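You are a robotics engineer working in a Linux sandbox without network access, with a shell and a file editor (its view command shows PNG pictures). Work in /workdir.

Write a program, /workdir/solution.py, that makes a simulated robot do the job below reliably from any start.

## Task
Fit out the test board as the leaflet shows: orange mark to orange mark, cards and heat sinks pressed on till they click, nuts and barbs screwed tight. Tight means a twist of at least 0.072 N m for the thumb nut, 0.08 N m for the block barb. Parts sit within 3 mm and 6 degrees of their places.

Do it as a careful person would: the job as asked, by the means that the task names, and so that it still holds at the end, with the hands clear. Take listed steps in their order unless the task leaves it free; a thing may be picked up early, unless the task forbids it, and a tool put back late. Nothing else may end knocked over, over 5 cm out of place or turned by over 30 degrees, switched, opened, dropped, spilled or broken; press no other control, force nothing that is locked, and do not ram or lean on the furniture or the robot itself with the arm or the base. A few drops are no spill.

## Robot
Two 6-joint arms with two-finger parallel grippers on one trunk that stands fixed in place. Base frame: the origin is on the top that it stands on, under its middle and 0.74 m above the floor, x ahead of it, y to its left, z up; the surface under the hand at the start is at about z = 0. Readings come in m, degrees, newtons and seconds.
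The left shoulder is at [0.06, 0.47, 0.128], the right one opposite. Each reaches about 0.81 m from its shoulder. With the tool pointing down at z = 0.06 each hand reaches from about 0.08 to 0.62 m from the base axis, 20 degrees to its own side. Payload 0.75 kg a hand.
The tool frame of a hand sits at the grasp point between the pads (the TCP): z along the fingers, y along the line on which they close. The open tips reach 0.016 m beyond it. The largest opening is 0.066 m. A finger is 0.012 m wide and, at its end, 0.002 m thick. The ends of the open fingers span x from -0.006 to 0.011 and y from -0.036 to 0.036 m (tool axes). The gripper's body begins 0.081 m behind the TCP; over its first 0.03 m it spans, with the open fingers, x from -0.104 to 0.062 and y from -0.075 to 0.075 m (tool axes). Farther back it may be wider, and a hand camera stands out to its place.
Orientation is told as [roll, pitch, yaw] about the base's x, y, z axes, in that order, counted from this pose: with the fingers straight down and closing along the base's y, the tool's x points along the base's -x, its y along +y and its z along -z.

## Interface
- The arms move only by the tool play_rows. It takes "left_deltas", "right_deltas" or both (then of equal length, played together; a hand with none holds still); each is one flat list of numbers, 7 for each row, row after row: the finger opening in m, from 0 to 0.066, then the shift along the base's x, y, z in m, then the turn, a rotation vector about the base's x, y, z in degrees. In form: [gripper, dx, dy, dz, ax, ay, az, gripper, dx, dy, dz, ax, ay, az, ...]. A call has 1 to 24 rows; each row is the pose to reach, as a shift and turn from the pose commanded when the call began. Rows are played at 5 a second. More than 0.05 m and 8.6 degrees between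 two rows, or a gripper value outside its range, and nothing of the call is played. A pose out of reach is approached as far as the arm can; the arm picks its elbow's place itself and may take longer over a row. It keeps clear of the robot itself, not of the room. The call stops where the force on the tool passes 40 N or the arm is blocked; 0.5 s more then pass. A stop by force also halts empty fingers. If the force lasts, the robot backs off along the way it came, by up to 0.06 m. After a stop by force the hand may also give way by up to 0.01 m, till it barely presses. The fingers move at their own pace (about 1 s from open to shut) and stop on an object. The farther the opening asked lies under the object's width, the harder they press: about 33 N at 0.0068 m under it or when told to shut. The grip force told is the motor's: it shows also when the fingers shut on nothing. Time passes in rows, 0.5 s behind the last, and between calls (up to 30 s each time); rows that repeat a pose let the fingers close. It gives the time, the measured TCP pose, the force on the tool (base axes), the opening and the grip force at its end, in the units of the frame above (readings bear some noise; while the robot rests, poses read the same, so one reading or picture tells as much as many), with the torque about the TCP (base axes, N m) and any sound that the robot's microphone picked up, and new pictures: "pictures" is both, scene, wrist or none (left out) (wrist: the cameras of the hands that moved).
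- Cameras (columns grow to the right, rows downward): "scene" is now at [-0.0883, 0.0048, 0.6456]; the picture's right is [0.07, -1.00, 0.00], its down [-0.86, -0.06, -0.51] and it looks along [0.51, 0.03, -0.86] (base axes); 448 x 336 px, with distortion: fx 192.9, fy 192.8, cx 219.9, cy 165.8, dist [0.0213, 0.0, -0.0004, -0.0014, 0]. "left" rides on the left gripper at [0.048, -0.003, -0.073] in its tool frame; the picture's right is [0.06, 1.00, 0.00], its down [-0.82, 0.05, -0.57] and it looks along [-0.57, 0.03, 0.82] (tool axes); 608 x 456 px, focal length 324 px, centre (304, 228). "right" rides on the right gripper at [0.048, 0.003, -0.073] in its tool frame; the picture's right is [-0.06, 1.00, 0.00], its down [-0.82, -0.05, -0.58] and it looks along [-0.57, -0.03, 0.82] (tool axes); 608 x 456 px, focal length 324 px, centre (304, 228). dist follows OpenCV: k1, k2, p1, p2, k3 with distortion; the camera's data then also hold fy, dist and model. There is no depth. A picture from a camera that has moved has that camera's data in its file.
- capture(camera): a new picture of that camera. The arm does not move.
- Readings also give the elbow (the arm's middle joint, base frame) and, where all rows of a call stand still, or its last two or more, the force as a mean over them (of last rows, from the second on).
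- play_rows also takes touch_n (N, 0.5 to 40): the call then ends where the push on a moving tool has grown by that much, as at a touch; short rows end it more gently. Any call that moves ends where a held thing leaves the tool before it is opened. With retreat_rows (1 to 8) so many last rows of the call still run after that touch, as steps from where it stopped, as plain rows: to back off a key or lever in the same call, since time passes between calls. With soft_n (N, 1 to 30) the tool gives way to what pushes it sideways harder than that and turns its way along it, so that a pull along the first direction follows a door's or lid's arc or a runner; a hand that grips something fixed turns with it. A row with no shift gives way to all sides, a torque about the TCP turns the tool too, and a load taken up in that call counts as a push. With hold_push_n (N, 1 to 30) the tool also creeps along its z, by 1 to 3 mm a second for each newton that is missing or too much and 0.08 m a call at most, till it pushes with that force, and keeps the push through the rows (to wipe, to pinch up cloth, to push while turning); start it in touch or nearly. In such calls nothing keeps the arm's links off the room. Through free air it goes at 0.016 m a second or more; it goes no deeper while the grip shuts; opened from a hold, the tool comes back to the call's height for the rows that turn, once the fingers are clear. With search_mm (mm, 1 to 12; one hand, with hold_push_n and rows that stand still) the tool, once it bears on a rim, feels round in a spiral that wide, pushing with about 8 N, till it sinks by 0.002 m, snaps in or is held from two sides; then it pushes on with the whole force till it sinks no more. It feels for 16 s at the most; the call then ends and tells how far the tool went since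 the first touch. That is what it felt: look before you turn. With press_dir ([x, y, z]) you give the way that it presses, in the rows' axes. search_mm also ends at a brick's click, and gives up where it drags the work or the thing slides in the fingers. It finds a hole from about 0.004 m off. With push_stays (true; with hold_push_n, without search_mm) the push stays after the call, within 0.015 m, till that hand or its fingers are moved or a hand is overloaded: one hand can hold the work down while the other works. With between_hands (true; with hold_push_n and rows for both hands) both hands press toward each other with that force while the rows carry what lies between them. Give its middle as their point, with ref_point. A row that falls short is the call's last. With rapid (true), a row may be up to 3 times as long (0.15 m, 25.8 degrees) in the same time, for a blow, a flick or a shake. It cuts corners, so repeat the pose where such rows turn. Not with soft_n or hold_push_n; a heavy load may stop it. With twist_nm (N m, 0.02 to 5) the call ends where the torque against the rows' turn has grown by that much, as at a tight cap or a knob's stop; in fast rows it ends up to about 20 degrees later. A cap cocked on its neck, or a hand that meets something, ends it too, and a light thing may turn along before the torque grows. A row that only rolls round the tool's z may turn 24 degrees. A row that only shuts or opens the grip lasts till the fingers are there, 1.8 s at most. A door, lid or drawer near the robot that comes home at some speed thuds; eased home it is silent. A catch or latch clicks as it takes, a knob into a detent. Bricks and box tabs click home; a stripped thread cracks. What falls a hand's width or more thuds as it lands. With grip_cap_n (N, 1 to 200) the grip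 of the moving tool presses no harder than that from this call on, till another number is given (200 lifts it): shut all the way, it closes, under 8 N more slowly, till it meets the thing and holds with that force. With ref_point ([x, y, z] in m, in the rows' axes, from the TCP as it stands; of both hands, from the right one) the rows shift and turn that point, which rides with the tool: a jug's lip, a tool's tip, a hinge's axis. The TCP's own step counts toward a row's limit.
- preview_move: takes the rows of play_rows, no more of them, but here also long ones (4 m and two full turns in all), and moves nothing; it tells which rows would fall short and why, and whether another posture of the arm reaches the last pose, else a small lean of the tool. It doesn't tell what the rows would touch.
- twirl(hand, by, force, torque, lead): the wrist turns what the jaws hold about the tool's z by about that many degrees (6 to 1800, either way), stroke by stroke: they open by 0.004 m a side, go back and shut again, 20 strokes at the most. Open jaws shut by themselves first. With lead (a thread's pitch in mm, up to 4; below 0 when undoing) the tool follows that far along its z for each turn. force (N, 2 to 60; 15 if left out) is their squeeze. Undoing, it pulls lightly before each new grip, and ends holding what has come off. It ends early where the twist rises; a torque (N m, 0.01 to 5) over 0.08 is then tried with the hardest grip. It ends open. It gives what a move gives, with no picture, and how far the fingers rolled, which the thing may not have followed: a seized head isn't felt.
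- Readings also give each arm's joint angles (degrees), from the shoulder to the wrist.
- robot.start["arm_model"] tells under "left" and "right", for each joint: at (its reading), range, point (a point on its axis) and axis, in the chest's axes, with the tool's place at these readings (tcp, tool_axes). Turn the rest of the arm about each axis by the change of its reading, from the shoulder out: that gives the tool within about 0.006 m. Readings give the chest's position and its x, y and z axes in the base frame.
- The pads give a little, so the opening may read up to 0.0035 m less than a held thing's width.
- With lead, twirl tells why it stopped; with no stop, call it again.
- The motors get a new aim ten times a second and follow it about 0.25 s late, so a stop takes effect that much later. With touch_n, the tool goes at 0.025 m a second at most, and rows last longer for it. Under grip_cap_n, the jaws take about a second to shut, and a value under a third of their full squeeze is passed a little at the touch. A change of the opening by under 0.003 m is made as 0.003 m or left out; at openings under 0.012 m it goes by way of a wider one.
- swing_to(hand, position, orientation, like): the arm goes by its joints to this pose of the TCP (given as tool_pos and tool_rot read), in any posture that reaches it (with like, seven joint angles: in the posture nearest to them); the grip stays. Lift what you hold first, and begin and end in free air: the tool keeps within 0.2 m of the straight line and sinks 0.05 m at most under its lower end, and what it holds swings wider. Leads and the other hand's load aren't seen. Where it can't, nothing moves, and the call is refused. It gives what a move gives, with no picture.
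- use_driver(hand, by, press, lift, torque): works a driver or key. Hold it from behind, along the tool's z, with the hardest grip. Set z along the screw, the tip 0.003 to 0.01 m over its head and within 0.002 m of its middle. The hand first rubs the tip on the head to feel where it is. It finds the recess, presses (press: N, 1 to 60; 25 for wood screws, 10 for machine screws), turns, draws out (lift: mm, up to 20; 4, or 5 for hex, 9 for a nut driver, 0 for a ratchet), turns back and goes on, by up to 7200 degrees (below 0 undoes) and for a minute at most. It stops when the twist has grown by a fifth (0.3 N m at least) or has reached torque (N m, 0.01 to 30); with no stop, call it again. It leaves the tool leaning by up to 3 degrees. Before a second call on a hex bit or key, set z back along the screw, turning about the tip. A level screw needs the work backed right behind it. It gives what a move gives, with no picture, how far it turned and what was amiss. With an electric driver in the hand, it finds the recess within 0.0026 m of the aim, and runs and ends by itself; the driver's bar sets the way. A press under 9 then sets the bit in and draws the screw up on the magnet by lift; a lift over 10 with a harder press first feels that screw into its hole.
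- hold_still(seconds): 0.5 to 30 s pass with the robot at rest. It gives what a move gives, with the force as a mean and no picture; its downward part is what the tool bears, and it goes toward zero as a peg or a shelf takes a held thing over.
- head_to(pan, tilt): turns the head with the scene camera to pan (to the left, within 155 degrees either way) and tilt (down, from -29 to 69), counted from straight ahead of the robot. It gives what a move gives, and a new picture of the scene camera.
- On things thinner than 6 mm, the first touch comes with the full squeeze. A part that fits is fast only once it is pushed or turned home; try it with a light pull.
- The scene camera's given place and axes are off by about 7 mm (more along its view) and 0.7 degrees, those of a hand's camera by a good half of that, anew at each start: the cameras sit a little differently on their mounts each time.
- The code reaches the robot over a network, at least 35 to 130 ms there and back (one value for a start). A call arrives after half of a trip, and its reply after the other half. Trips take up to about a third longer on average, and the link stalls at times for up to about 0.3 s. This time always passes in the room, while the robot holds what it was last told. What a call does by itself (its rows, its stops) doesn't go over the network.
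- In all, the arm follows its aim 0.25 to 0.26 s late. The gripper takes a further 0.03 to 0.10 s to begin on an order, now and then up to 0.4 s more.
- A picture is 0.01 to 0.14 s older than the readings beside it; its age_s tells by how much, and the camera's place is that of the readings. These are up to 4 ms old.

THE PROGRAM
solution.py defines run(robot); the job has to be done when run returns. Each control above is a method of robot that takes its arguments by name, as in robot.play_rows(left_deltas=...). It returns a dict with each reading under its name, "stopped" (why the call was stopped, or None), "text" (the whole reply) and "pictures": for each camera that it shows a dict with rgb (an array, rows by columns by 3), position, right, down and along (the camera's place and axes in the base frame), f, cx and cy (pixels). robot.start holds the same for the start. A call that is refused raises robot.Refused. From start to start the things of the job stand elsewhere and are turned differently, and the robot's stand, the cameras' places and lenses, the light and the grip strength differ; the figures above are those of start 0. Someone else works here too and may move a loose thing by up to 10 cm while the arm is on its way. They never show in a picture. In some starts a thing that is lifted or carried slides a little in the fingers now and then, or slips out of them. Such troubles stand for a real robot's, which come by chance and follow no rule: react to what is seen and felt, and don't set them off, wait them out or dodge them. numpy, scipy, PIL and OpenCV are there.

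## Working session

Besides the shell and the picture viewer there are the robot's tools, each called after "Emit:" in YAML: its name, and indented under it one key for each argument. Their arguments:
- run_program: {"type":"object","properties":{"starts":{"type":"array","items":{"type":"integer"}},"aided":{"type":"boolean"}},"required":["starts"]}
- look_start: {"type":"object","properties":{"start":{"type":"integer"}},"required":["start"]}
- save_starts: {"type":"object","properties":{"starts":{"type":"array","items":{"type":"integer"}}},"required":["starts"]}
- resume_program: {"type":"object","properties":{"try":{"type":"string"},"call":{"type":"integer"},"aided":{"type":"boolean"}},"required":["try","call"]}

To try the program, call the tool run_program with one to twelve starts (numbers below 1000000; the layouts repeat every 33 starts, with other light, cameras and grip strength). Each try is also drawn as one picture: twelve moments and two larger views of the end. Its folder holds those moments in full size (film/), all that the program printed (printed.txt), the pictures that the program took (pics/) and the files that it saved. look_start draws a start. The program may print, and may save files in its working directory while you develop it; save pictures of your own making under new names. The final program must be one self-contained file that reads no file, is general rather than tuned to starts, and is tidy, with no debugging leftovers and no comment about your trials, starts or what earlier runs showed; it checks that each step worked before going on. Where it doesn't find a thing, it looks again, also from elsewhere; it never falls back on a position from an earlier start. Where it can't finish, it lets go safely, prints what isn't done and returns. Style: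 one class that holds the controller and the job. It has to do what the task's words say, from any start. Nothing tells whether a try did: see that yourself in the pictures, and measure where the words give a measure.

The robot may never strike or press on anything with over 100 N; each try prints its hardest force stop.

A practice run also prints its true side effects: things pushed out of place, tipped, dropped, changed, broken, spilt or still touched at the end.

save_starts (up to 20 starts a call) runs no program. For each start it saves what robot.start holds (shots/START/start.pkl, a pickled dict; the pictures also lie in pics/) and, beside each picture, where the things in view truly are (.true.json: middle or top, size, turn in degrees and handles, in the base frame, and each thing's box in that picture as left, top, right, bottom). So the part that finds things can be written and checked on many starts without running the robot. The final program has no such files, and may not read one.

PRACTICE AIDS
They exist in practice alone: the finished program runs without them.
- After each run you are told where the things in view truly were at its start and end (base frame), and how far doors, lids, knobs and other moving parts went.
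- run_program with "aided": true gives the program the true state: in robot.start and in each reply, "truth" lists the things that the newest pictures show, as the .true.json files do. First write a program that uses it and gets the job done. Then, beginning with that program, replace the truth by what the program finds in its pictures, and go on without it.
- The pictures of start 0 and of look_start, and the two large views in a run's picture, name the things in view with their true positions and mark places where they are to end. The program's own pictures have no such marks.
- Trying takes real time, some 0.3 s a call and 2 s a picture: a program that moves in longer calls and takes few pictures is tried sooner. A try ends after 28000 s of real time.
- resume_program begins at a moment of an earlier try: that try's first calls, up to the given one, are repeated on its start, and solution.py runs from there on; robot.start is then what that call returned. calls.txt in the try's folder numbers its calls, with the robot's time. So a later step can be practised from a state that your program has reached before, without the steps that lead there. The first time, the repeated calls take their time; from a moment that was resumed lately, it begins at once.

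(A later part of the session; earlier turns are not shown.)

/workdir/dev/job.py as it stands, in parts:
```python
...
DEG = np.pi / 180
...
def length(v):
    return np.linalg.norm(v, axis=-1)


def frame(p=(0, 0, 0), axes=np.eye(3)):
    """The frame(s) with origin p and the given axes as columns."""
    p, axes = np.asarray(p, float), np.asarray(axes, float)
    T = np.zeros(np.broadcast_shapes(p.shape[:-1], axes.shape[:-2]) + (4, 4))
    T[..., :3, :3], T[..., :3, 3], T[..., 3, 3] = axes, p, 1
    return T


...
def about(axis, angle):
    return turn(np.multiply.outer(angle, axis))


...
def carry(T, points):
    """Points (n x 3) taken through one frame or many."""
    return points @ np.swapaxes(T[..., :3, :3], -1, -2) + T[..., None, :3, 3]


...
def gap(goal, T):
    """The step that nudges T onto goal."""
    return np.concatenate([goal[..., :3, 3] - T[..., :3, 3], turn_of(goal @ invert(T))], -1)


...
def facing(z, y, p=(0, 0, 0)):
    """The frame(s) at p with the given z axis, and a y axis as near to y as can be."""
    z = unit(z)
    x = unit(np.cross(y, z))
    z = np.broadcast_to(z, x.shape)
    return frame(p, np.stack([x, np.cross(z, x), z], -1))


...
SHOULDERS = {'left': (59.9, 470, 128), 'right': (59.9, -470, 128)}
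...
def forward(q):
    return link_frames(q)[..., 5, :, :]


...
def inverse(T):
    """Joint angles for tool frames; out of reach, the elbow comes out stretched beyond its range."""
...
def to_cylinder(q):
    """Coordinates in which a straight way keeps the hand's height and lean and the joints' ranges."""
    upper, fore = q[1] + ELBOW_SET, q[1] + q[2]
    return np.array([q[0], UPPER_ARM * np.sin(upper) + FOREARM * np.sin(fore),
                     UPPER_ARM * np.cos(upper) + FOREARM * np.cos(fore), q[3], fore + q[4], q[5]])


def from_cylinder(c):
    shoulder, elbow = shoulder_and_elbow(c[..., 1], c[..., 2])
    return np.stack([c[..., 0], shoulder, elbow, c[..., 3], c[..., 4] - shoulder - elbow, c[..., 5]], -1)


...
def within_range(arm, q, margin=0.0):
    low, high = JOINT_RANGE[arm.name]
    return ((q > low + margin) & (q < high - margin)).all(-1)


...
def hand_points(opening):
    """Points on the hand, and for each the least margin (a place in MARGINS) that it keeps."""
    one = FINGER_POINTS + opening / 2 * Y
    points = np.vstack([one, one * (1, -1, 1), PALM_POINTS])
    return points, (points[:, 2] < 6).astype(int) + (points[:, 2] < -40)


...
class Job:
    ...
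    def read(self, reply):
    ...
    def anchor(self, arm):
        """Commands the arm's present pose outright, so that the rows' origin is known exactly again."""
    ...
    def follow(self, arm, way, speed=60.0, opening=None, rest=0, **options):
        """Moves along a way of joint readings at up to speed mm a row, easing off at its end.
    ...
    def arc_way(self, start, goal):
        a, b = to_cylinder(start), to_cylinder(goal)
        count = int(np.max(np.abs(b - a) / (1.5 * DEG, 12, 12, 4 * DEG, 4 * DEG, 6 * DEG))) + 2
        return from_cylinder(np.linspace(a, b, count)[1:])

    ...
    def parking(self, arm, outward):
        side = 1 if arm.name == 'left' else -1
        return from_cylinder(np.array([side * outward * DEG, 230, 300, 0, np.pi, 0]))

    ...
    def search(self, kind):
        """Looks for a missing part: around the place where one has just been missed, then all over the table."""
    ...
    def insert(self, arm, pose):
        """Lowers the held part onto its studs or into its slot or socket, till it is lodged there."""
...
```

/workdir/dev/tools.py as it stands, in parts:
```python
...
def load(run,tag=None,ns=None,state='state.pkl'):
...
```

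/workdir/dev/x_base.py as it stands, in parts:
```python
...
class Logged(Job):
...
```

```bash
cd /workdir; cat dev/x_self.py; cat dev/s2.py; sed -n 110,242p src/10_geometry.py
```

```text
from x_base import *
def go(robot):
    j=Logged(robot); rnd=np.random.default_rng(j.start_no); out=[]
    for arm in j.arms: j.anchor(arm); j.follow(arm,j.arc_way(arm.q,j.parking(arm,25)),50); j.anchor(arm)
    for arm in j.arms:
        sh=np.array(SHOULDERS[arm.name]); side=np.sign(sh[1]); n=0
        while n<330:
            mode=n%3
            centre=sh[:2] if mode<2 else np.zeros(2)
            a=rnd.uniform(-2.2,2.2) if mode<2 else rnd.uniform(-0.6,2.6)*side
            d=np.array([np.cos(a),np.sin(a),0]); z=rnd.choice([rnd.uniform(5,60),rnd.uniform(5,330)])
            lean=rnd.uniform(0,1)**1.3*1.5; az=rnd.uniform(0,7)
            R=facing(-Z*np.cos(lean)+np.sin(lean)*np.array([np.cos(az),np.sin(az),0]),about(Z,rnd.uniform(0,7))[:3,1])
            rs=np.arange(330,20,-8) if mode<2 else np.arange(280,0,-8)
            T=frame(np.r_[centre,z]+rs[:,None]*d-sh,R[:3,:3]); q=inverse(T); ok=within_range(arm,q,1*DEG)&(carry(T,PALM.corners)[...,2].min(1)+128>5)
            if ok.sum()<8: continue
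            last=np.flatnonzero(ok)[-1]; first=last
            while first>0 and ok[first-1] and last-first<18: first-=1
            if last-first<8 or rs[last]>(230 if mode<2 else 150): continue
            way=j.arc_way(arm.aim,q[first]); way=way[np.linspace(0,len(way)-1,6).round().astype(int)[1:]]
            rows=np.vstack([way,q[first+1:last+1]])
            steps=gap(forward(rows),forward(arm.aim)); deltas=np.c_[np.full(len(rows),0.066),steps[:,:3]/1000,steps[:,3:]/DEG]
            try: r=robot.preview_move(**{arm.name+'_deltas':deltas.ravel().tolist()})
            except robot.Refused as e: print('refused',e); n+=1; continue
            out.append((arm.name,mode,rows,r['text'])); n+=1
            if n<12: print(arm.name,mode,len(rows),r['text'][:700])
    pickle.dump(out,open('self.pkl','wb'))
from tools import *
B,OK=pickle.load(open('self.pkl','rb'))
pts=hand_points(66)[0]
def feats(name,q):
    L=link_frames(q); P=carry(L[...,5,:,:],pts)   # from shoulder
    return P,carry(invert(L[...,1,:,:]),P)
def clear(P,U,R1,H1,R2,R3,H3):
    r=length(P[...,:2]); z=P[...,2]+128
    a=np.maximum(r-R1,z-H1).min(-1); c=np.maximum(r-R3,z-H3).min(-1)
    b=(np.sqrt(U[...,0]**2+U[...,1]**2+(U[...,2]-np.clip(U[...,2],0,300))**2)-R2).min(-1)
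    return np.minimum(np.minimum(a,b),c)
Q1=np.array([b[3] for b in B if b[1]<2]); Q0=np.vstack([o[2] for o in OK if o[1]<2])
low=forward(Q0)[:,2,3]+128<70; Q0=Q0[low]; F1=feats(0,Q1); F0=feats(0,Q0); print(len(Q1),len(Q0))
res=[]
for R1 in (108,112,116):
  for H1 in (50,80,110,125):
    for R2 in (70,80,90,100):
      for R3,H3 in ((0,0),(100,150),(105,160),(108,130),(100,170)):
        c1=clear(*F1,R1,H1,R2,R3,H3); c0=clear(*F0,R1,H1,R2,R3,H3); res.append(((c1>0).sum(),(c0<0).sum(),c1.max().round(),R1,H1,R2,R3,H3))
res.sort(key=lambda r:r[0]*40+r[1])
for r in res[:12]: print(r)
for r in sorted(res)[:8]: print(r)
ARM_SPREAD = np.r_[[3 * DEG] * 6, [0.3 * DEG] * 4, 25, 25, 2, 0.3 * DEG, 0.3 * DEG, 0.1 * DEG,
                   1, [3] * 3, [0.7 * DEG] * 3]


def link_frames(q):
    """The frames behind the six joints, from the shoulder; the last is the tool's."""
    steps = turn(np.asarray(q)[..., None] * JOINT_AXES)
    steps[..., :3, 3] = LINKS
    for j in range(1, 6):
        steps[..., j, :, :] = steps[..., j - 1, :, :] @ steps[..., j, :, :]
    return steps


def forward(q):
    return link_frames(q)[..., 5, :, :]


def shoulder_and_elbow(radius, height):
    cosine = (radius ** 2 + height ** 2 - UPPER_ARM ** 2 - FOREARM ** 2) / (2 * UPPER_ARM * FOREARM)
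    bend = np.arccos(np.clip(cosine, -1, 1))
    lift = np.arctan2(FOREARM * np.sin(bend), UPPER_ARM + FOREARM * np.cos(bend))
    return np.arctan2(radius, height) - lift - ELBOW_SET, bend + ELBOW_SET


def inverse(T):
    """Joint angles for tool frames; out of reach, the elbow comes out stretched beyond its range."""
    x, y, z = np.moveaxis(T[..., :3, 3] - HAND * T[..., :3, 2], -1, 0)
    waist = np.arctan2(y, x)
    shoulder, elbow = shoulder_and_elbow(np.hypot(x, y), z)
    M = about(Y, -shoulder - elbow) @ about(Z, -waist) @ T
    return np.stack([waist, shoulder, elbow, np.arctan2(M[..., 1, 2], M[..., 0, 2]),
                     np.arccos(np.clip(M[..., 2, 2], -1, 1)), np.arctan2(M[..., 2, 1], -M[..., 2, 0])], -1)


def to_cylinder(q):
    """Coordinates in which a straight way keeps the hand's height and lean and the joints' ranges."""
    upper, fore = q[1] + ELBOW_SET, q[1] + q[2]
    return np.array([q[0], UPPER_ARM * np.sin(upper) + FOREARM * np.sin(fore),
                     UPPER_ARM * np.cos(upper) + FOREARM * np.cos(fore), q[3], fore + q[4], q[5]])


def from_cylinder(c):
    shoulder, elbow = shoulder_and_elbow(c[..., 1], c[..., 2])
    return np.stack([c[..., 0], shoulder, elbow, c[..., 3], c[..., 4] - shoulder - elbow, c[..., 5]], -1)


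def jacobian(q, point=None):
    """How a point that rides on the tool shifts and turns with each joint (6 x 6)."""
    links = link_frames(q)
    axes = np.einsum('jab,jb->ja', links[:, :3, :3], JOINT_AXES)
    point = links[5, :3, 3] if point is None else point
    return np.hstack([np.cross(axes, point - links[:, :3, 3]), axes]).T


def weight_moments(q):
    """The arm's weight on the shoulder, elbow, forearm roll and wrist pitch, each about 1 at most."""
    upper, fore = np.sin(q[..., 1] + ELBOW_SET), np.sin(q[..., 1] + q[..., 2])
    level = np.cos(q[..., 1] + q[..., 2])
    pitch = fore * np.cos(q[..., 3]) * np.cos(q[..., 4]) + level * np.sin(q[..., 4])
    return np.stack([0.6 * upper + 0.4 * fore, fore, -fore * np.sin(q[..., 3]) * np.sin(q[..., 4]), pitch], -1)


def dead_band(q):
    """How far the joints' aims may lie from their readings without moving them: the middle and half the width."""
    sag = SAG * np.r_[0, weight_moments(q), 0]
    return -sag, FRICTION + 0.53 * np.abs(sag)


def joint_errors(arm, q):
    errors = np.zeros_like(q) + arm.errors[:6]
    errors[..., 1:5] += arm.errors[6:10] * weight_moments(q)
    return errors


def shoulder_frame(arm):
    return nudged(arm.shoulder, arm.errors[10:16])


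def mount_frame(arm):
    return nudged(MOUNTS[arm.name], arm.errors[17:23])


def true_tool(arm, q):
    """Where the tool truly is in the world when the joints read q."""
    return true_links(arm, q)[2]


def true_links(arm, q):
    """The frames of the upper arm, the forearm and the tool."""
    links = shoulder_frame(arm) @ link_frames(q + joint_errors(arm, q))
    return links[..., 1, :, :], links[..., 2, :, :], backed(links[..., 5, :, :], -arm.errors[16])


def joints_for(arm, T):
    """What the joints read when the tool is truly at T."""
    q = inverse(invert(shoulder_frame(arm)) @ backed(T, arm.errors[16]))
    return q - joint_errors(arm, q - arm.errors[:6])


def within_range(arm, q, margin=0.0):
    low, high = JOINT_RANGE[arm.name]
    return ((q > low + margin) & (q < high - margin)).all(-1)


def camera_model(arm, q):
    """The hand camera's true frame, and its derivative by the arm's unknown errors (6 x 23)."""
    base, true_q = shoulder_frame(arm), q + joint_errors(arm, q)
    tool = true_tool(arm, q)
    camera = tool @ mount_frame(arm)
    joints = np.kron(np.eye(2), base[:3, :3]) @ jacobian(true_q, (invert(base) @ camera)[:3, 3])
    stand = np.eye(6)
    stand[:3, 3:] = np.cross(np.eye(3), camera[:3, 3] - base[:3, 3]).T
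    return camera, np.hstack([joints, joints[:, 1:5] * weight_moments(q), stand,
                              np.r_[tool[:3, 2], 0, 0, 0][:, None], np.kron(np.eye(2), tool[:3, :3])])


def refit_arm(arm):
    """Fits the arm's errors to all its sightings of the board and of its own fingers."""
    for _ in range(3):
        normal, right = np.diag(ARM_SPREAD ** -2.0), -arm.errors / ARM_SPREAD ** 2
        for q, seen, weight in arm.sightings:
            if q is None:
                miss, slope = gap(seen, mount_frame(arm)), np.eye(23)[17:]
            else:
                camera, slope = camera_model(arm, q)
                miss = gap(seen, camera)
            trust = 1 / np.sqrt(1 + miss @ weight @ miss / 20)
            normal += trust * slope.T @ weight @ slope
            right += trust * slope.T @ weight @ miss
        step = np.linalg.solve(normal, right)
        arm.errors, arm.doubt = arm.errors + step, np.linalg.inv(normal)
        if np.abs(step / ARM_SPREAD).max() < 0.01:
            break
```

```bash
cd /workdir; cat dev/s1.py; sed -n 1,8p runs/008_start0/out.txt | cut -c1-700; sed -n 88,109p src/10_geometry.py; python3 - <<'E'
import pickle,json
s=pickle.load(open('/workdir/shots/0/start.pkl','rb')); 
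for j in (s['arm_model']['left']['joints'] if 'joints' in s['arm_model']['left'] else [s['arm_model']['left']]): print(j)
E
```

```text
from tools import *
import re
B=[];OK=[]
for s in (0,1):
    for name,mode,rows,text in pickle.load(open(f'/workdir/runs/025_start{s}/self.pkl','rb')):
        m=re.search(r'\(row (\d+): ([^;]*); short by ([\d.]+) m',text)
        k=int(m.group(1))-1 if m else len(rows)
        if k>5: OK.append((name,mode,rows[5:k]))
        if m and 'body' in m.group(2) and k>5: B.append((name,mode,rows[k-1],rows[k]))
pickle.dump((B,OK),open('/workdir/dev/self.pkl','wb'))
print(len(B),len(OK))
for name,mode,q0,q1 in sorted(B,key=lambda b:forward(b[3])[2,3])[::6]:
    sh=np.array(SHOULDERS[name]); L=frame(sh)@link_frames(q1); T=L[5]
    c=sh[:2] if mode<2 else np.zeros(2)
    pts=hand_points(66)[0]; P=carry(T,pts); r=length(P[:,:2]-c)
    i=np.argmin(r); w=L[4][:3,3]
    print(name,mode,'tcp r %.0f z %.0f'%(length(T[:2,3]-c),T[2,3]),'az %.0f'%np.degrees(np.arctan2(*(T[:2,3]-c)[::-1])),'nearest r %.0f z %.0f'%(r[i],P[i,2]),pts[i].round(),'wrist r %.0f z %.0f'%(length(w[:2]-c),w[2]),np.degrees(q1).round())
2  t 4.2 left [0.2989, 0.3007, 0.1494] [-0.6, 0.6, -34.8] err [-1.1  0.7 -0.6] F [3.4, -3.5, 1.4] T [0.1, 0.06, 0.02] w 0.066 0.0 q [34.9, -9.9, 0.0, 116.3, 0.6, 74.2, -0.2] None 1.97s
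0.13 0.03 -1 1.5 left hand would fall short: row 1, 2, 3, 4, 5, 6, 7, 8, 9, 10, 11, 12, 13, 14, 15, 16, 17, 18, 19, 20, 21, 22 (row 1: the arm would meet the robot's body; short by 0.014 m and 2.0 degrees; no clear posture reaches the last pose from here)
0.13 0.03 1 1.4 left hand would fall short: row 1, 2, 3, 4, 5, 6, 7, 8, 9, 10, 11, 12, 13, 14, 15, 16, 17, 18, 19, 20, 21, 22 (row 1: the arm would meet the robot's body; short by 0.014 m and 2.0 degrees; no clear posture reaches the last pose from here)
0.2 0.03 -1 0.7 left hand would fall short: row 14, 15, 16, 17, 18, 19, 20, 21, 22 (row 14: the arm would meet the robot's body; short by 0.004 m and 1.0 degrees; no clear posture reaches the last pose from here)
0.2 0.03 1 0.8 left hand would fall short: row 12, 13, 14, 15, 16, 17, 18, 19, 20, 21, 22 (row 12: the arm would meet the robot's body; short by 0.005 m and 1.0 degrees; no clear posture reaches the last pose from here)
0.3 0.03 -1 0.8 left hand would fall short: row 14, 15, 16, 17, 18, 19, 20, 21, 22 (row 14: the arm would meet the robot's body; short by 0.007 m and 1.0 degrees; no clear posture reaches the last pose from here)
0.3 0.03 1 0.8 left hand would fall short: row 12, 13, 14, 15, 16, 17, 18, 19, 20, 21, 22 (row 12: the arm would meet the robot's body; short by 0.007 m and 1.0 degrees; no clear posture reaches the last pose from here)
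0.4 0.03 -1 0.9 left hand would fall short: row 14, 15, 16, 17, 18, 19, 20, 21, 22 (row 14: the arm would meet the robot's body; short by 0.008 m and 1.0 degrees; no clear posture reaches the last pose from here)
    return frame(p, np.stack([x, np.cross(z, x), z], -1))


def grid(*axes):
    return np.stack(np.meshgrid(*axes, indexing='ij'), -1).reshape(-1, len(axes)).astype(float)


# ------------------------------------------------------------------------------------ the arms

UPPER_ARM, ELBOW_SET, FOREARM, HAND = np.hypot(59.55, 300), np.arctan2(59.55, 300), 300.0, 199.7
SHOULDERS = {'left': (59.9, 470, 128), 'right': (59.9, -470, 128)}
MOUNTS = {'left': frame((47.7, -2.85, -72.1)) @ turn(np.radians((-28.07, -26.43, 83.64))),
          'right': frame((47.7, 2.85, -73.6)) @ turn(np.radians((-26.86, -28.51, 90.21)))}
DOWN = frame(axes=np.diag([-1.0, 1.0, -1.0]))
JOINT_AXES = np.array([Z, Y, Y, Z, Y, Z])
LINKS = np.array([0 * Z, 0 * Z, (59.55, 0, 300), FOREARM * Z, 0 * Z, HAND * Z])
JOINT_RANGE = {'left': np.radians([(-75.5, -95, 19, -110, 14, -168), (62, 68, 160, 110, 122, 168)]),
               'right': np.radians([(-62, -95, 19, -110, 14, -168), (75.5, 68, 160, 110, 122, 168)])}
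SAG, FRICTION = np.radians([0, 1.43, 0.55, 0.45, 0.2, 0]), np.radians([0.15, 0.22, 0.17, 0.1, 0.14, 0.12])
JITTER = np.radians([0.1, 0.14, 0.2, 0.14, 0.18, 0.19])
STIFFNESS = np.array([200, 550, 550, 110, 250, 50]) * 1000.0  # N mm for a radian
# What is unknown about an arm: joint offsets, sag of four joints, shoulder frame, hand length, camera mount.
{'at': [37.44, -4.94, 0.0, 82.36, -0.04, 103.45, 37.35], 'range': [[-175.0, 175.0], [-104.0, 70.0], [0.0, 0.0], [2.0, 178.0], [-175.0, 175.0], [-105.0, 126.0], [-175.0, 175.0]], 'point': [[0.06, 0.47, -0.048], [0.06, 0.47, 0.0], [0.06, 0.47, 0.0], [0.0866, 0.4496, 0.304], [0.2416, 0.331, 0.3476], [0.3191, 0.2716, 0.3694], [0.3178, 0.2726, 0.2647]], 'axis': [[0.0, 0.0, -1.0], [0.608, 0.794, 0.0], [0.0, 0.0, 0.0], [0.608, 0.794, 0.0], [-0.7749, 0.5933, -0.2179], [0.6078, 0.7941, 0.0006], [0.0116, -0.0097, 0.9999]], 'slides': [False, False, False, False, False, False, False], 'tcp': [0.3168, 0.2736, 0.1697], 'tool_axes': [[-0.9999, 0.0006, 0.0108], [0.0007, 1.0, 0.0097], [-0.0108, 0.0097, -0.9999]]}
```

```bash
cd /workdir; cat > dev/x_self2.py <<'E'
from x_base import *
def go(robot):
    j=Logged(robot); j.limit=0; rnd=np.random.default_rng(j.start_no); out=[]
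    for arm in j.arms: j.anchor(arm); j.follow(arm,j.arc_way(arm.q,j.parking(arm,25)),50); j.anchor(arm)
    def ask(arm,mode,q,opening):
        way=j.arc_way(arm.aim,q[0]); way=way[np.linspace(0,len(way)-1,5).round().astype(int)[1:]]
        rows=np.vstack([way,q[1:]])[:24]
        steps=gap(forward(rows),forward(arm.aim)); deltas=np.c_[np.full(len(rows),opening/1000),steps[:,:3]/1000,steps[:,3:]/DEG]
        try: r=robot.preview_move(**{arm.name+'_deltas':deltas.ravel().tolist()})
        except robot.Refused as e: print('refused',e); return
        out.append((arm.name,mode,rows,opening,r['text']))
    for arm in j.arms:
        sh=np.array(SHOULDERS[arm.name]); side=np.sign(sh[1]); n=0
        while n<130:
            a=-side*rnd.uniform(0,2.0); d=np.array([np.cos(a),np.sin(a),0]); z=rnd.uniform(16,34)
            lean=rnd.uniform(0,0.8); az=rnd.uniform(0,7)
            R=facing(-Z*np.cos(lean)+np.sin(lean)*np.array([np.cos(az),np.sin(az),0]),about(Z,rnd.uniform(0,7))[:3,1])
            rs=np.arange(175,70,-1.0)
            T=frame(np.r_[sh[:2],z]+rs[:,None]*d-sh,R[:3,:3]); q=inverse(T); ok=within_range(arm,q,-1*DEG)
            P=carry(T,hand_points(30)[0]); m=np.where(P[...,2]+128<115,length(P[...,:2]),999).min(1)
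            ks=np.flatnonzero((m<136)&(m>94))[::2]
            if len(ks)<19 or not ok[ks[:15]].all(): continue
            n+=1
            for o in ((66,20) if n%4==0 else (rnd.choice([0,20,35,50]),)): ask(arm,0,q[ks],o)
        n=0
        while n<50:
            c=np.array([0,rnd.uniform(130,420),0,rnd.uniform(-0.9,0.9),np.pi+rnd.uniform(-0.5,0.5),rnd.uniform(-2.5,2.5)]); c[2]=rnd.uniform(40,100)
            q=np.tile(from_cylinder(c),(20,1)); q[:,0]=-side*np.radians(np.linspace(66,113.5,20))
            if not within_range(arm,q[0]) or carry(forward(q[0]),hand_points(30)[0])[:,2].min()+128<0: continue
            n+=1; ask(arm,1,q,30)
    pickle.dump(out,open('self.pkl','wb'))
E
cat > solution.py <<'E'
import sys; sys.path.insert(0,'/workdir/dev')
from x_self2 import go as run
E
```

```text
(no output)
```

Emit:
run_program:
  starts: [15]
  aided: true

```text
start 15: the program ran to its end; ended at 60 s after 430 calls; force stops 0; side effects: none; picture: runs/029_start15/film.png
truly, at the start (base frame, m): processor middle [0.285, -0.183, 0.011], turned 4.0 degrees; water block middle [0.574, -0.283, 0.014], turned 154.0 degrees; mounting spring middle [0.402, -0.182, 0.009], turned -13.0 degrees; mounting spring middle [0.058, -0.251, 0.009], turned 4.0 degrees; mounting spring middle [0.115, -0.37, 0.009], turned -155.0 degrees; narrow heat sink middle [0.196, 0.416, 0.007], turned 100.0 degrees; long heat sink middle [0.516, 0.465, 0.007], turned 6.0 degrees; square heat sink middle [0.117, 0.322, 0.008], turned -38.0 degrees; thumb nut middle [0.442, -0.209, 0.008], turned 88.0 degrees; thumb nut middle [0.387, -0.256, 0.008], turned -115.0 degrees; thumb nut middle [0.326, -0.277, 0.012], turned 98.0 degrees; thumb nut middle [0.384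, -0.134, 0.008], turned -174.0 degrees; block barb middle [0.027, -0.102, 0.01], turned -62.0 degrees; block barb middle [0.128, -0.229, 0.01], turned -68.0 degrees; memory stick middle [0.295, 0.308, 0.022], turned -90.0 degrees; memory stick middle [0.295, 0.276, 0.022], turned -90.0 degrees
truly, at the end (base frame, m): processor middle [0.285, -0.183, 0.011], turned 4.0 degrees; water block middle [0.574, -0.283, 0.014], turned 154.0 degrees; mounting spring middle [0.058, -0.251, 0.009], turned 4.0 degrees; mounting spring middle [0.115, -0.37, 0.009], turned -155.0 degrees; narrow heat sink middle [0.196, 0.416, 0.007], turned 100.0 degrees; long heat sink middle [0.516, 0.465, 0.007], turned 6.0 degrees; square heat sink middle [0.117, 0.322, 0.008], turned -38.0 degrees; thumb nut middle [0.442, -0.209, 0.008], turned 88.0 degrees; thumb nut middle [0.387, -0.256, 0.008], turned -115.0 degrees; thumb nut middle [0.326, -0.277, 0.012], turned 98.0 degrees; thumb nut middle [0.384, -0.134, 0.008], turned -174.0 degrees; block barb middle [0.027, -0.102, 0.01], turned -62.0 degrees; block barb middle [0.128, -0.229, 0.01], turned -68.0 degrees; memory stick middle [0.295, 0.308, 0.022], turned -90.0 degrees; memory stick middle [0.295, 0.276, 0.022], turned -90.0 degrees; memory stick middle [0.295, 0.244, 0.022], turned 90.0 degrees
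```

```bash
cd /workdir/dev; cat > s3.py <<'E'
from tools import *
import re,collections
D=pickle.load(open('/workdir/runs/029_start15/self.pkl','rb'))
def first(text,n):
    m=re.search(r'\(row (\d+): ([^;]*);',text)
    return (int(m.group(1))-1,m.group(2)) if m else (n,'ok')
print(collections.Counter((d[1],first(d[4],24)[1]) for d in D))
prev=None
for name,mode,rows,o,text in D:
    k,w=first(text,len(rows))
    if mode==1: print(name[0],'%d/%d'%(k,len(rows)),'waist %.1f'%np.degrees(abs(rows[min(k,len(rows)-1),0])),'r %.0f'%to_cylinder(rows[4])[1],w[-12:],end=' | ')
print()
print([(first(a[4],24)[0],first(b[4],24)[0]) for a,b in zip(D,D[1:]) if a[3]==66 and b[3]==20])
E
./py s3.py
```

```text
Counter({(0, "the arm would meet the robot's body"): 272, (1, "the arm would meet the robot's body"): 83, (0, 'ok'): 37, (1, 'joint 6 at its end (1 is at the shoulder)'): 17, (0, 'joint 6 at its end (1 is at the shoulder)'): 15})
l 8/23 waist 78.5 r 189 robot's body | l 7/23 waist 76.0 r 396 robot's body | l 8/23 waist 78.5 r 347 robot's body | l 8/23 waist 78.5 r 166 robot's body | l 8/23 waist 78.5 r 226 robot's body | l 8/23 waist 78.5 r 254 robot's body | l 3/23 waist 66.0 r 196 he shoulder) | l 8/23 waist 78.5 r 381 robot's body | l 8/23 waist 78.5 r 376 robot's body | l 3/23 waist 66.0 r 213 he shoulder) | l 8/23 waist 78.5 r 187 robot's body | l 8/23 waist 78.5 r 413 robot's body | l 8/23 waist 78.5 r 248 robot's body | l 6/23 waist 73.5 r 390 he shoulder) | l 8/23 waist 78.5 r 290 robot's body | l 8/23 waist 78.5 r 415 robot's body | l 8/23 waist 78.5 r 400 robot's body | l 4/23 waist 68.5 r 335 robot's body | l 8/23 waist 78.5 r 260 robot's body | l 8/23 waist 78.5 r 174 robot's body | l 5/23 waist 71.0 r 364 robot's body | l 3/23 waist 66.0 r 150 robot's body | l 8/23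 waist 78.5 r 286 robot's body | l 3/23 waist 66.0 r 145 robot's body | l 8/23 waist 78.5 r 168 robot's body | l 8/23 waist 78.5 r 333 robot's body | l 8/23 waist 78.5 r 301 robot's body | l 3/23 waist 66.0 r 312 he shoulder) | l 2/23 waist 43.7 r 188 he shoulder) | l 3/23 waist 66.0 r 363 he shoulder) | l 8/23 waist 78.5 r 225 robot's body | l 8/23 waist 78.5 r 263 robot's body | l 3/23 waist 66.0 r 212 robot's body | l 8/23 waist 78.5 r 285 robot's body | l 8/23 waist 78.5 r 333 robot's body | l 8/23 waist 78.5 r 388 robot's body | l 8/23 waist 78.5 r 254 robot's body | l 3/23 waist 66.0 r 203 robot's body | l 8/23 waist 78.5 r 247 robot's body | l 3/23 waist 66.0 r 331 he shoulder) | l 7/23 waist 76.0 r 386 robot's body | l 3/23 waist 66.0 r 262 he shoulder) | l 8/23 waist 78.5 r 390 robot's body | l 7/23 waist 76.0 r 414 robot's body | l 8/23 waist 78.5 r 391 robot's body | l 8/23 waist 78.5 r 357 robot's body | l 8/23 waist 78.5 r 409 robot's body | l 3/23 waist 66.0 r 172 robot's body | l 8/23 waist 78.5 r 369 robot's body | l 8/23 waist 78.5 r 253 robot's body | r 8/23 waist 78.5 r 369 robot's body | r 8/23 waist 78.5 r 403 robot's body | r 8/23 waist 78.5 r 419 robot's body | r 8/23 waist 78.5 r 138 robot's body | r 8/23 waist 78.5 r 204 robot's body | r 8/23 waist 78.5 r 255 robot's body | r 8/23 waist 78.5 r 308 robot's body | r 8/23 waist 78.5 r 298 robot's body | r 8/23 waist 78.5 r 303 robot's body | r 8/23 waist 78.5 r 330 robot's body | r 8/23 waist 78.5 r 260 robot's body | r 8/23 waist 78.5 r 235 robot's body | r 8/23 waist 78.5 r 248 robot's body | r 3/23 waist 66.0 r 283 he shoulder) | r 3/23 waist 66.0 r 396 he shoulder) | r 3/23 waist 66.0 r 193 robot's body | r 3/23 waist 66.0 r 420 he shoulder) | r 2/23 waist 43.7 r 151 robot's body | r 8/23 waist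 78.5 r 403 robot's body | r 3/23 waist 66.0 r 337 robot's body | r 3/23 waist 66.0 r 417 he shoulder) | r 8/23 waist 78.5 r 217 robot's body | r 8/23 waist 78.5 r 419 robot's body | r 8/23 waist 78.5 r 157 robot's body | r 3/23 waist 66.0 r 397 he shoulder) | r 8/23 waist 78.5 r 364 robot's body | r 8/23 waist 78.5 r 250 robot's body | r 3/23 waist 66.0 r 396 he shoulder) | r 3/23 waist 66.0 r 277 he shoulder) | r 8/23 waist 78.5 r 155 robot's body | r 8/23 waist 78.5 r 380 robot's body | r 8/23 waist 78.5 r 389 robot's body | r 8/23 waist 78.5 r 315 robot's body | r 8/23 waist 78.5 r 243 robot's body | r 8/23 waist 78.5 r 396 robot's body | r 8/23 waist 78.5 r 351 robot's body | r 3/23 waist 66.0 r 395 he shoulder) | r 2/23 waist 43.7 r 320 he shoulder) | r 8/23 waist 78.5 r 268 robot's body | r 8/23 waist 78.5 r 176 robot's body | r 8/23 waist 78.5 r 236 robot's body | r 8/23 waist 78.5 r 139 robot's body | r 8/23 waist 78.5 r 384 robot's body | r 8/23 waist 78.5 r 277 robot's body | r 8/23 waist 78.5 r 386 robot's body | r 8/23 waist 78.5 r 386 robot's body | r 8/23 waist 78.5 r 376 robot's body | r 6/23 waist 73.5 r 350 robot's body | r 8/23 waist 78.5 r 398 robot's body | r 8/23 waist 78.5 r 413 robot's body | 
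[(11, 11), (14, 14), (12, 12), (3, 3), (17, 17), (8, 8), (24, 24), (17, 17), (7, 7), (16, 16), (10, 10), (3, 3), (12, 12), (2, 2), (3, 3), (8, 8), (13, 13), (3, 3), (12, 12), (8, 8), (7, 7), (3, 3), (13, 13), (3, 3), (8, 8), (10, 10), (7, 7), (19, 19), (10, 10), (14, 14), (7, 7), (12, 12), (15, 15), (13, 13), (6, 6), (24, 24), (10, 10), (24, 24), (14, 14), (15, 15), (9, 9), (9, 9), (8, 8), (19, 19), (17, 17), (3, 3), (6, 6), (3, 3), (24, 24), (24, 24), (19, 19), (24, 24), (13, 13), (10, 10), (14, 14), (24, 24), (21, 21), (7, 7), (14, 14), (8, 8), (24, 24), (3, 3), (24, 24), (22, 22)]
```

```bash
cd /workdir/dev; cat > s4.py <<'E'
from tools import *
import re,collections
D=pickle.load(open('/workdir/runs/029_start15/self.pkl','rb'))
def first(text,n):
    m=re.search(r'\(row (\d+): ([^;]*);',text)
    return (int(m.group(1))-1,m.group(2)) if m else (n,'ok')
B=[];OK=[]
for name,mode,rows,o,text in D:
    k,w=first(text,len(rows))
    if mode==0 and o!=66:
        if 'body' in w and 4<k<len(rows): B.append((name,rows[k-1],rows[k],o))
        if w=='ok': OK.append((name,rows[-1],o))
print(len(B),len(OK))
out=[]
for name,q0,q1,o in B:
    T=forward((q0+q1)/2); pts=hand_points(66)[0]; P=carry(T,pts)+(0,0,128); r=length(P[:,:2]); s=-1 if name=='left' else 1
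    row=[]
    for lo,hi in ((-20,25),(25,60),(60,90),(90,115),(115,150),(150,400)):
        m=(P[:,2]>=lo)&(P[:,2]<hi); row.append(r[m].min() if m.any() else 999)
    i=np.argmin(np.where(P[:,2]<115,r,999))
    out.append((np.degrees(np.arctan2(s*P[i,1],P[i,0])),name[0],np.array(row).round().astype(int),pts[i].round().astype(int),P[i,2],np.degrees(s*q1[0]),np.degrees(q1[2]),np.degrees(q1[1])))
out.sort(key=lambda o:o[0])
for o in out[::2]: print('az %4.0f %s %s %s z %.0f waist %.0f elb %.0f sh %.0f'%o)
E
./py s4.py
```

```text
180 28
az  -32 r [144 131 118 115  62  63] [-104   25  -96] z 115 waist 6 elb 155 sh -23
az  -22 r [131 121 116 115  61  61] [-22  76 -73] z 92 waist 3 elb 155 sh -19
az  -16 r [119 114 110 112  96  90] [-22  76 -73] z 87 waist -6 elb 149 sh -8
az  -11 l [118 110 122 117 110 136] [ 8 33 16] z 30 waist 13 elb 142 sh 2
az   -7 l [105 106 123 115 119 198] [ 8 33 16] z 23 waist 14 elb 141 sh 6
az   -7 l [119 112 110 109 110 121] [ 26  59 -57] z 104 waist 5 elb 147 sh -13
az   -3 r [ 97 105 124 115 118 214] [  8 -35  16] z 14 waist 3 elb 141 sh 8
az   -2 l [108 111 117 126 136 128] [ -2 -35  16] z 13 waist -13 elb 141 sh 5
az   -1 r [120 110 110 119  23  28] [-22  59 -57] z 60 waist -5 elb 157 sh -18
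az   -0 l [110 107 108 112 107 149] [ -2 -35  16] z 27 waist 3 elb 144 sh -5
az    1 r [130 104 109 116 123 142] [  8 -35  16] z 41 waist 28 elb 141 sh 4
az    2 l [113 109 107 105 109 117] [ 26  59 -57] z 97 waist 11 elb 149 sh -14
az    3 r [170 111 111 114 105 116] [-2 35 16] z 29 waist 8 elb 144 sh -7
az    4 r [111 110 110 110 117 129] [ 25 -58 -54] z 90 waist 8 elb 147 sh -9
az    5 l [110 111 114 116 130 174] [ 8 35 16] z 10 waist -11 elb 145 sh -1
az    5 r [173 114 109 106  96 128] [-22  59 -57] z 102 waist 19 elb 148 sh -12
az    6 l [114 112 115 115 113 178] [ -2 -35  16] z 25 waist 22 elb 143 sh -2
az    7 l [110 107 111 117 112 166] [-2 35 16] z 29 waist 18 elb 142 sh -1
az    8 l [129 121 117 111 108 178] [-22  72 -73] z 114 waist -15 elb 146 sh -1
az    8 l [101 103 110 120 103 125] [ 8 35 16] z 15 waist -1 elb 145 sh -2
az    9 l [118 118 117 116 119 156] [ 66 -22 -66] z 97 waist 17 elb 146 sh -4
az    9 r [108 113 124 108 106 134] [  8 -33  16] z 5 waist 13 elb 143 sh 3
az   12 r [121 111 118 119 109 137] [  8 -33  16] z 35 waist 41 elb 142 sh 1
az   13 l [149 110 119 133 136 154] [ 8 35 16] z 39 waist 31 elb 136 sh 9
az   15 l [110 108 123 137 144 220] [ 8 35 16] z 27 waist 15 elb 136 sh 11
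az   16 l [116 115 117 126 120 138] [ 12 -40   0] z 37 waist 34 elb 143 sh -1
az   17 l [118 116 115 114 111 172] [ 26  59 -57] z 94 waist 30 elb 145 sh -3
az   21 r [113 113 121 127 129 141] [ -2 -35  16] z 24 waist 23 elb 140 sh 2
az   23 l [118 119 123 128 124 108] [-2 35 16] z 11 waist 37 elb 143 sh 0
az   23 l [117 117 118 120 115 151] [ -2 -35  16] z 22 waist 20 elb 143 sh -3
az   23 l [169 114 120 130 126 193] [ -2 -35  16] z 28 waist 26 elb 139 sh 3
az   24 r [124 119 117 115 109 144] [ 26  59 -57] z 100 waist 27 elb 146 sh -10
az   26 l [121 116 113  98 111 137] [ 66  22 -66] z 90 waist 26 elb 150 sh -7
az   26 l [124 116 127 139 148 122] [-2 33 16] z 36 waist 1 elb 138 sh 7
az   27 r [139 108 108 101 110 142] [ 66  22 -66] z 103 waist 34 elb 148 sh -8
az   27 l [173 121 117 117 111 180] [ 26  59 -57] z 92 waist 47 elb 145 sh 1
az   32 r [168 117 125 134 137 154] [-2 35 16] z 33 waist 34 elb 136 sh 7
az   33 r [131 117 118 122 116 147] [ -2 -35  16] z 29 waist -9 elb 143 sh 7
az   33 r [102 112 134 109 121 198] [ 8 33 16] z 11 waist 16 elb 143 sh 5
az   34 l [178 125 122 122 116 144] [-17 -54 -40] z 86 waist 55 elb 142 sh 3
az   34 l [109 115 124 127  83  58] [ -2 -33  16] z 3 waist 27 elb 149 sh -6
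az   35 r [135 126 118 115  84  78] [-22 -76 -73] z 105 waist 14 elb 151 sh -18
az   36 l [127 122 120 118 108 162] [ 26 -59 -57] z 99 waist 34 elb 146 sh -10
az   37 r [114 115 122 102 107 136] [ 66 -22 -66] z 107 waist 24 elb 147 sh -3
az   38 r [165 116 123 133 141 156] [ 8 35 16] z 44 waist 30 elb 134 sh 8
az   39 l [119 118 119 113 121 169] [ 22 -76 -73] z 111 waist 39 elb 144 sh -3
az   39 l [175 114 116 120 113 124] [ -2 -35  16] z 30 waist 52 elb 143 sh -4
az   41 l [120 118 119 115 109 166] [  0  76 -73] z 111 waist 38 elb 144 sh -5
az   42 r [133 125 117 118  23  24] [-22 -33 -57] z 89 waist 30 elb 156 sh -27
az   42 r [140 127 122 115 108 144] [ 26 -59 -57] z 96 waist 64 elb 148 sh -9
az   43 r [105 111 125 107 109 188] [ 8 33 16] z 13 waist 33 elb 143 sh 2
az   44 r [116 116 119 124 141 118] [ -4 -37   9] z 26 waist 67 elb 142 sh 4
az   44 r [113 116 122 125 115 136] [  8 -35  16] z 19 waist 37 elb 143 sh -2
az   44 l [118 117 118 119  44  28] [-11 -33 -17] z 33 waist 37 elb 154 sh -17
az   46 l [113 113 116 119 119 186] [ 8 35 16] z 24 waist 69 elb 142 sh 1
az   47 l [163 114 119 134 134 156] [-2 35 16] z 39 waist 28 elb 136 sh 8
az   48 r [172 122 116 111 105 114] [ 26 -59 -57] z 105 waist 69 elb 147 sh -7
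az   49 l [171 113 118 125 123 134] [  8 -35  16] z 33 waist 42 elb 140 sh 0
az   51 r [121 118 118 124  49  34] [-21  58 -54] z 61 waist 50 elb 154 sh -15
az   53 l [132 125 121 118 107  87] [-22  76 -73] z 102 waist 42 elb 148 sh -13
az   53 r [182 116 116 116 106 120] [ 20 -51 -32] z 76 waist 59 elb 145 sh -8
az   54 r [157 118 118 121 118 205] [-10 -46 -15] z 58 waist 28 elb 142 sh 5
az   54 l [107 110 117 128 136 126] [-2 35 16] z 15 waist 70 elb 141 sh 6
az   55 r [101 112 133 142 115  92] [-2 35 16] z 6 waist 48 elb 143 sh 4
az   56 r [109 109 114 121 119 167] [  8 -35  16] z 24 waist 45 elb 141 sh 2
az   59 l [158 110 120 137 143 162] [  8 -35  16] z 39 waist 53 elb 135 sh 10
az   60 l [114 113 112 112 108 113] [-22  59 -57] z 104 waist 40 elb 146 sh -6
az   62 r [138 126 116 116  47  47] [-22 -76 -73] z 103 waist 32 elb 156 sh -25
az   62 l [118 111 116 118  69  55] [-22 -59 -57] z 51 waist 51 elb 151 sh -3
az   63 r [124 116 111 108  99 132] [-22 -59 -57] z 103 waist 53 elb 148 sh -14
az   63 r [175 110 108 108  97 106] [ 26  59 -57] z 108 waist 71 elb 146 sh -12
az   64 r [162 109 109 109 105 114] [ 20 -51 -32] z 82 waist 75 elb 145 sh -7
az   65 r [150 117 114 109 114 120] [ 66 -22 -66] z 102 waist 60 elb 147 sh -7
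az   68 l [ 97 103 115 132 130 119] [-2 35 16] z 15 waist 64 elb 141 sh 7
az   69 r [120 117 115 112 107 104] [-22 -76 -73] z 94 waist 58 elb 148 sh -7
az   69 l [181 115 114 114 102 109] [ 14  59 -57] z 106 waist 59 elb 146 sh -12
az   70 l [149 100 110 125 125 212] [ 8 35 16] z 29 waist 74 elb 138 sh 8
az   72 l [138 127 120 115  13  12] [-22  33 -74] z 107 waist 56 elb 159 sh -31
az   73 l [160 101 105 112 106 118] [ 8 35 16] z 30 waist 69 elb 143 sh -3
az   74 r [ 98 103 113 128 121 147] [  8 -35  16] z 19 waist 68 elb 141 sh 4
az   77 r [108 102 101 101 100 124] [ 26  59 -57] z 104 waist 73 elb 147 sh -12
az   80 r [165 122 111 106  98 134] [-22 -59 -57] z 102 waist 49 elb 149 sh -5
az   81 l [134 114 116 112 100 118] [ 66   0 -66] z 112 waist 70 elb 146 sh -8
az   83 r [111 104 106 109  93  82] [ -2 -35  16] z 27 waist 52 elb 148 sh -7
az   85 r [121 115 111 108  40  33] [-22 -59 -57] z 98 waist 53 elb 156 sh -25
az   87 l [108 114 115 114  74  73] [ -2 -33  16] z -9 waist 72 elb 148 sh -0
az   93 r [125 119 113 114  16  16] [-22 -33 -57] z 83 waist 74 elb 158 sh -24
az   95 r [121 118 116 114  70  64] [-22 -59 -57] z 96 waist 74 elb 151 sh -16
az   96 l [109 109 109 110 112 157] [  8 -35  16] z 20 waist 70 elb 146 sh -3
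az  100 r [108 108 113 118 132 208] [  8 -35  16] z 24 waist 72 elb 141 sh 7
```

```bash
cd /workdir/dev; cat > s5.py <<'E'
from tools import *
import re
from scipy.optimize import least_squares
D=pickle.load(open('/workdir/runs/029_start15/self.pkl','rb'))
def first(text,n):
    m=re.search(r'\(row (\d+): ([^;]*);',text)
    return (int(m.group(1))-1,m.group(2)) if m else (n,'ok')
B=[]
for name,mode,rows,o,text in D:
    k,w=first(text,len(rows))
    if mode==0 and o!=66 and 'body' in w and 4<k<len(rows): B.append((name,(rows[k-1]+rows[k])/2))
pts=hand_points(66)[0]
P=np.array([(carry(forward(q),pts)+(0,0,128))*(1,-1 if n=='left' else 1,1) for n,q in B])
keep=(np.where(P[...,2]>115,length(P[...,:2]),999).min(1)>80)&(P[...,2].min(1)>0); P=P[keep]; Q=np.array([q for n,q in B])[keep]; print(len(P))
grp=np.digitize(-pts[:,2],(-6,25,60,80))
def clear(x,P=P):
    a,b,rc,z0,z1,m,x0=x[:7]; infl=np.r_[0,x[7:11]][grp]
    d=np.abs(P[...,:2]-(x0,0))-(a-rc,b-rc); flat=length(np.maximum(d,0))+np.minimum(d.max(-1),0)-rc
    dz=np.maximum(z0-P[...,2],P[...,2]-z1)
    return (np.hypot(np.maximum(flat,0),np.maximum(dz,0))+np.minimum(np.maximum(flat,dz),0)-m-infl).min(1)
rnd=np.random.default_rng(0); R=[]
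for k in range(14):
    m=rnd.uniform(5,50); x=np.r_[110-m,105-m,rnd.uniform(20,60),10+m*rnd.uniform(.5,1),115-m*rnd.uniform(0,1),m,0,rnd.normal(0,3,4)]
    r=least_squares(clear,x,loss='soft_l1',f_scale=1,diff_step=1e-2,max_nfev=40); R.append((r.cost,r.x,np.percentile(r.fun,[0,5,25,75,95,100])))
for c,x,p in sorted(R,key=lambda r:r[0])[:5]: print('%.0f'%c,x.round(1),p.round(1))
x,y,z=np.moveaxis(P[:,::3],-1,0); old=(np.hypot(x,y)-np.where(z<115,np.interp(np.abs(np.arctan2(y,x)),np.arange(7)*20*DEG,(112,118,118,112,109,110,118)),80)).min(1); print('old',np.percentile(old,[0,5,25,50,75,95,100]))
E
time ./py s5.py
```

```text
67
47 [114.2 106.4  78.9  15.2 105.  -10.    3.1  -2.8   2.3   2.5   4.5] [-3.8 -2.1 -1.   1.3  2.3  5.8]
47 [111.1 106.9  82.9  20.  104.   -7.1   3.9  -2.3   1.7   1.6   1.2] [-4.4 -2.5 -1.   0.9  2.6  3.4]
47 [129.9 106.   80.4  17.6 104.9  -8.  -14.4  -2.9   2.1   1.6  -2.2] [-4.4 -1.9 -1.   1.1  2.4  5. ]
48 [108.4  87.2  61.3  31.8  90.6  11.  -12.1  -2.6   2.3   2.3   1.2] [-3.9 -2.2 -1.1  1.   2.6  5.2]
50 [107.3  90.   64.8  40.9  91.8   9.4  -7.8  -0.2   1.    0.9   5.9] [-4.4 -3.  -1.1  1.   2.5  6.8]
old [-17.52 -14.73  -5.74  -3.77  -1.02   1.59   4.11]
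real	0m9.178s
user	0m10.078s
sys	0m0.149s
```

```bash
cd /workdir/dev; cat >> s5.py <<'E'
P=np.array([(carry(forward(q),pts)+(0,0,128))*(1,-1 if n=='left' else 1,1) for n,q in B])
keep=(np.where(P[...,2]>115,length(P[...,:2]),999).min(1)>80); P=P[keep]; print(len(P))
def clear2(v,P=P):
    x,y,z=np.moveaxis(P,-1,0); R=np.interp(np.abs(np.arctan2(y,x)),np.arange(6)*20*DEG,v[:6])
    return (np.hypot(x,y)-R+v[6]*np.maximum(v[7]-z,0)+v[8]*np.maximum(z-v[9],0)+v[10]*(pts[:,2]>6)).min(1)
for k in range(5):
    r=least_squares(clear2,np.r_[110,116,117,112,105,110,0.7,25,0.8,100,0]+rnd.normal(size=11)*np.r_[[1]*6,.1,4,.2,5,1],loss='soft_l1',diff_step=1e-2,max_nfev=60); print('%.0f'%r.cost,r.x.round(1),np.percentile(r.fun,[0,5,25,50,75,95,100]).round(1))
E
sed -i 's/for k in range(14)/for k in range(0)/' s5.py; ./py s5.py
```

```text
67
old [-17.52 -14.73  -5.74  -3.77  -1.02   1.59   4.11]
150
167 [107.4 116.3 117.8 112.1 100.2 116.2   0.4  42.1  13.2  98.7   0.7] [-19.   -3.5  -1.4   0.    1.3   3.1   4.7]
169 [107.  115.9 117.5 110.9  98.6 116.    1.3  32.8  15.   98.5   1.8] [-18.6  -3.   -1.2   0.    1.5   3.8   5. ]
151 [107.7 116.3 117.8 111.9  99.9 116.1  45.2  35.7   8.6  92.6   1.7] [-19.   -2.9  -1.4   0.    1.1   3.    4.7]
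270 [105.2 114.8 116.6 110.3  98.8 113.6   7.8  32.4   3.7 113.    0.8] [-17.6  -6.8  -1.4  -0.    1.6   4.4   6. ]
264 [107.  115.9 118.1 109.9 101.2 113.7  42.1 -11.4  30.2 103.4  23.5] [-18.8  -5.8  -1.4   0.    1.6   4.5   6.1]
```

```bash
cd /workdir/dev; cat > s6.py <<'E'
from tools import *
import re
exec(open('s5.py').read().split('pts=hand')[0])
B0,OK=pickle.load(open('self.pkl','rb'))
def room(name,q,foot,mast,sel=slice(None,None,3)):
    tools=frame(SHOULDERS[name])@forward(q); out=[]
    for axis,radii,least,band in ((SHOULDERS[name][:2],*foot),((0,0),*mast)):
        x,y,z=np.moveaxis(carry(tools,hand_points(66)[0][sel])-(*axis,0),-1,0)
        lim=np.interp(np.abs(np.arctan2(y,x)),np.arange(7)*20*DEG,radii)-np.maximum(np.abs(z-band[0])-band[1],0)
        out.append((np.hypot(x,y)-np.maximum(lim,least)).min(-1))
    return out
F=((108,116,118,112,102,114,118),77,(66,31)); pc=lambda a:np.percentile(a,[0,5,25,50,75,95,100]).round(1)
for sel in (slice(None),slice(None,None,3),slice(None,None,2)):
  print('new foot',pc([room(n,q,F,((58,)*7,36,(66,31)),sel)[0] for n,q in B]))
print('old data foot',pc([room(n,(q0+q1)/2,F,((58,)*7,36,(66,31)))[0] for n,m,q0,q1 in B0 if m<2]))
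for M in (((58,)*7,36,(66,31)),((58,)*7,36,(40,60)),((62,)*7,40,(40,70))):
    r=[(room(n,(q0+q1)/2,F,M)[1],forward(q1)[2,3]+128) for n,m,q0,q1 in B0 if m==2]
    print(M,'mast',len(r),pc([a for a,z in r]),[(round(a),round(z)) for a,z in r if z<60])
E
./py s6.py
```

```text
new foot [-64.9 -49.6  -3.6  -1.7   0.3   2.5   4.7]
new foot [-64.9 -44.2  -2.6  -1.3   0.7   3.    5. ]
new foot [-64.9 -46.8  -2.6  -1.    0.9   3.2   5.4]
old data foot [-75.8 -68.  -27.1  -7.4  -1.3   3.8   7.6]
((58, 58, 58, 58, 58, 58, 58), 36, (66, 31)) mast 63 [-34.  -28.3 -25.4 -11.1  -4.8  -1.    2.2] [(-1, 18), (-1, 34), (2, 39), (-1, 29), (-6, 60), (-5, 39), (-28, 55), (-24, 53), (-10, 59), (-11, 58), (-22, 58), (-8, 59), (-26, 46), (-4, 43), (-5, 51), (-8, 42), (-10, 31), (-3, 26), (-7, 20), (-10, 57), (-6, 29), (-6, 49), (-1, 24), (-4, 38), (0, 7), (-5, 31), (-8, 37), (-5, 17), (-4, 13), (-4, 36), (-25, 43), (-4, 10), (-1, 38), (-17, 55), (-11, 43), (-23, 46), (2, 10), (-4, 9)]
((58, 58, 58, 58, 58, 58, 58), 36, (40, 60)) mast 63 [-34.  -29.8 -25.5 -13.1  -7.9  -3.6  -1.4] [(-3, 18), (-1, 34), (-17, 39), (-8, 29), (-6, 60), (-12, 39), (-28, 55), (-24, 53), (-10, 59), (-11, 58), (-22, 58), (-8, 59), (-26, 46), (-4, 43), (-5, 51), (-8, 42), (-10, 31), (-4, 26), (-8, 20), (-10, 57), (-6, 29), (-6, 49), (-3, 24), (-4, 38), (-4, 7), (-5, 31), (-8, 37), (-11, 17), (-4, 13), (-4, 36), (-25, 43), (-12, 10), (-7, 38), (-17, 55), (-11, 43), (-23, 46), (-13, 10), (-10, 9)]
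((62, 62, 62, 62, 62, 62, 62), 40, (40, 70)) mast 63 [-39.2 -35.1 -29.6 -17.1 -11.9  -7.6  -5.4] [(-7, 18), (-5, 34), (-21, 39), (-12, 29), (-10, 60), (-16, 39), (-32, 55), (-28, 53), (-14, 59), (-15, 58), (-26, 58), (-12, 59), (-30, 46), (-8, 43), (-9, 51), (-12, 42), (-14, 31), (-8, 26), (-12, 20), (-14, 57), (-10, 29), (-10, 49), (-7, 24), (-8, 38), (-8, 7), (-9, 31), (-12, 37), (-15, 17), (-8, 13), (-8, 36), (-29, 43), (-16, 10), (-11, 38), (-21, 55), (-15, 43), (-27, 46), (-17, 10), (-14, 9)]
```

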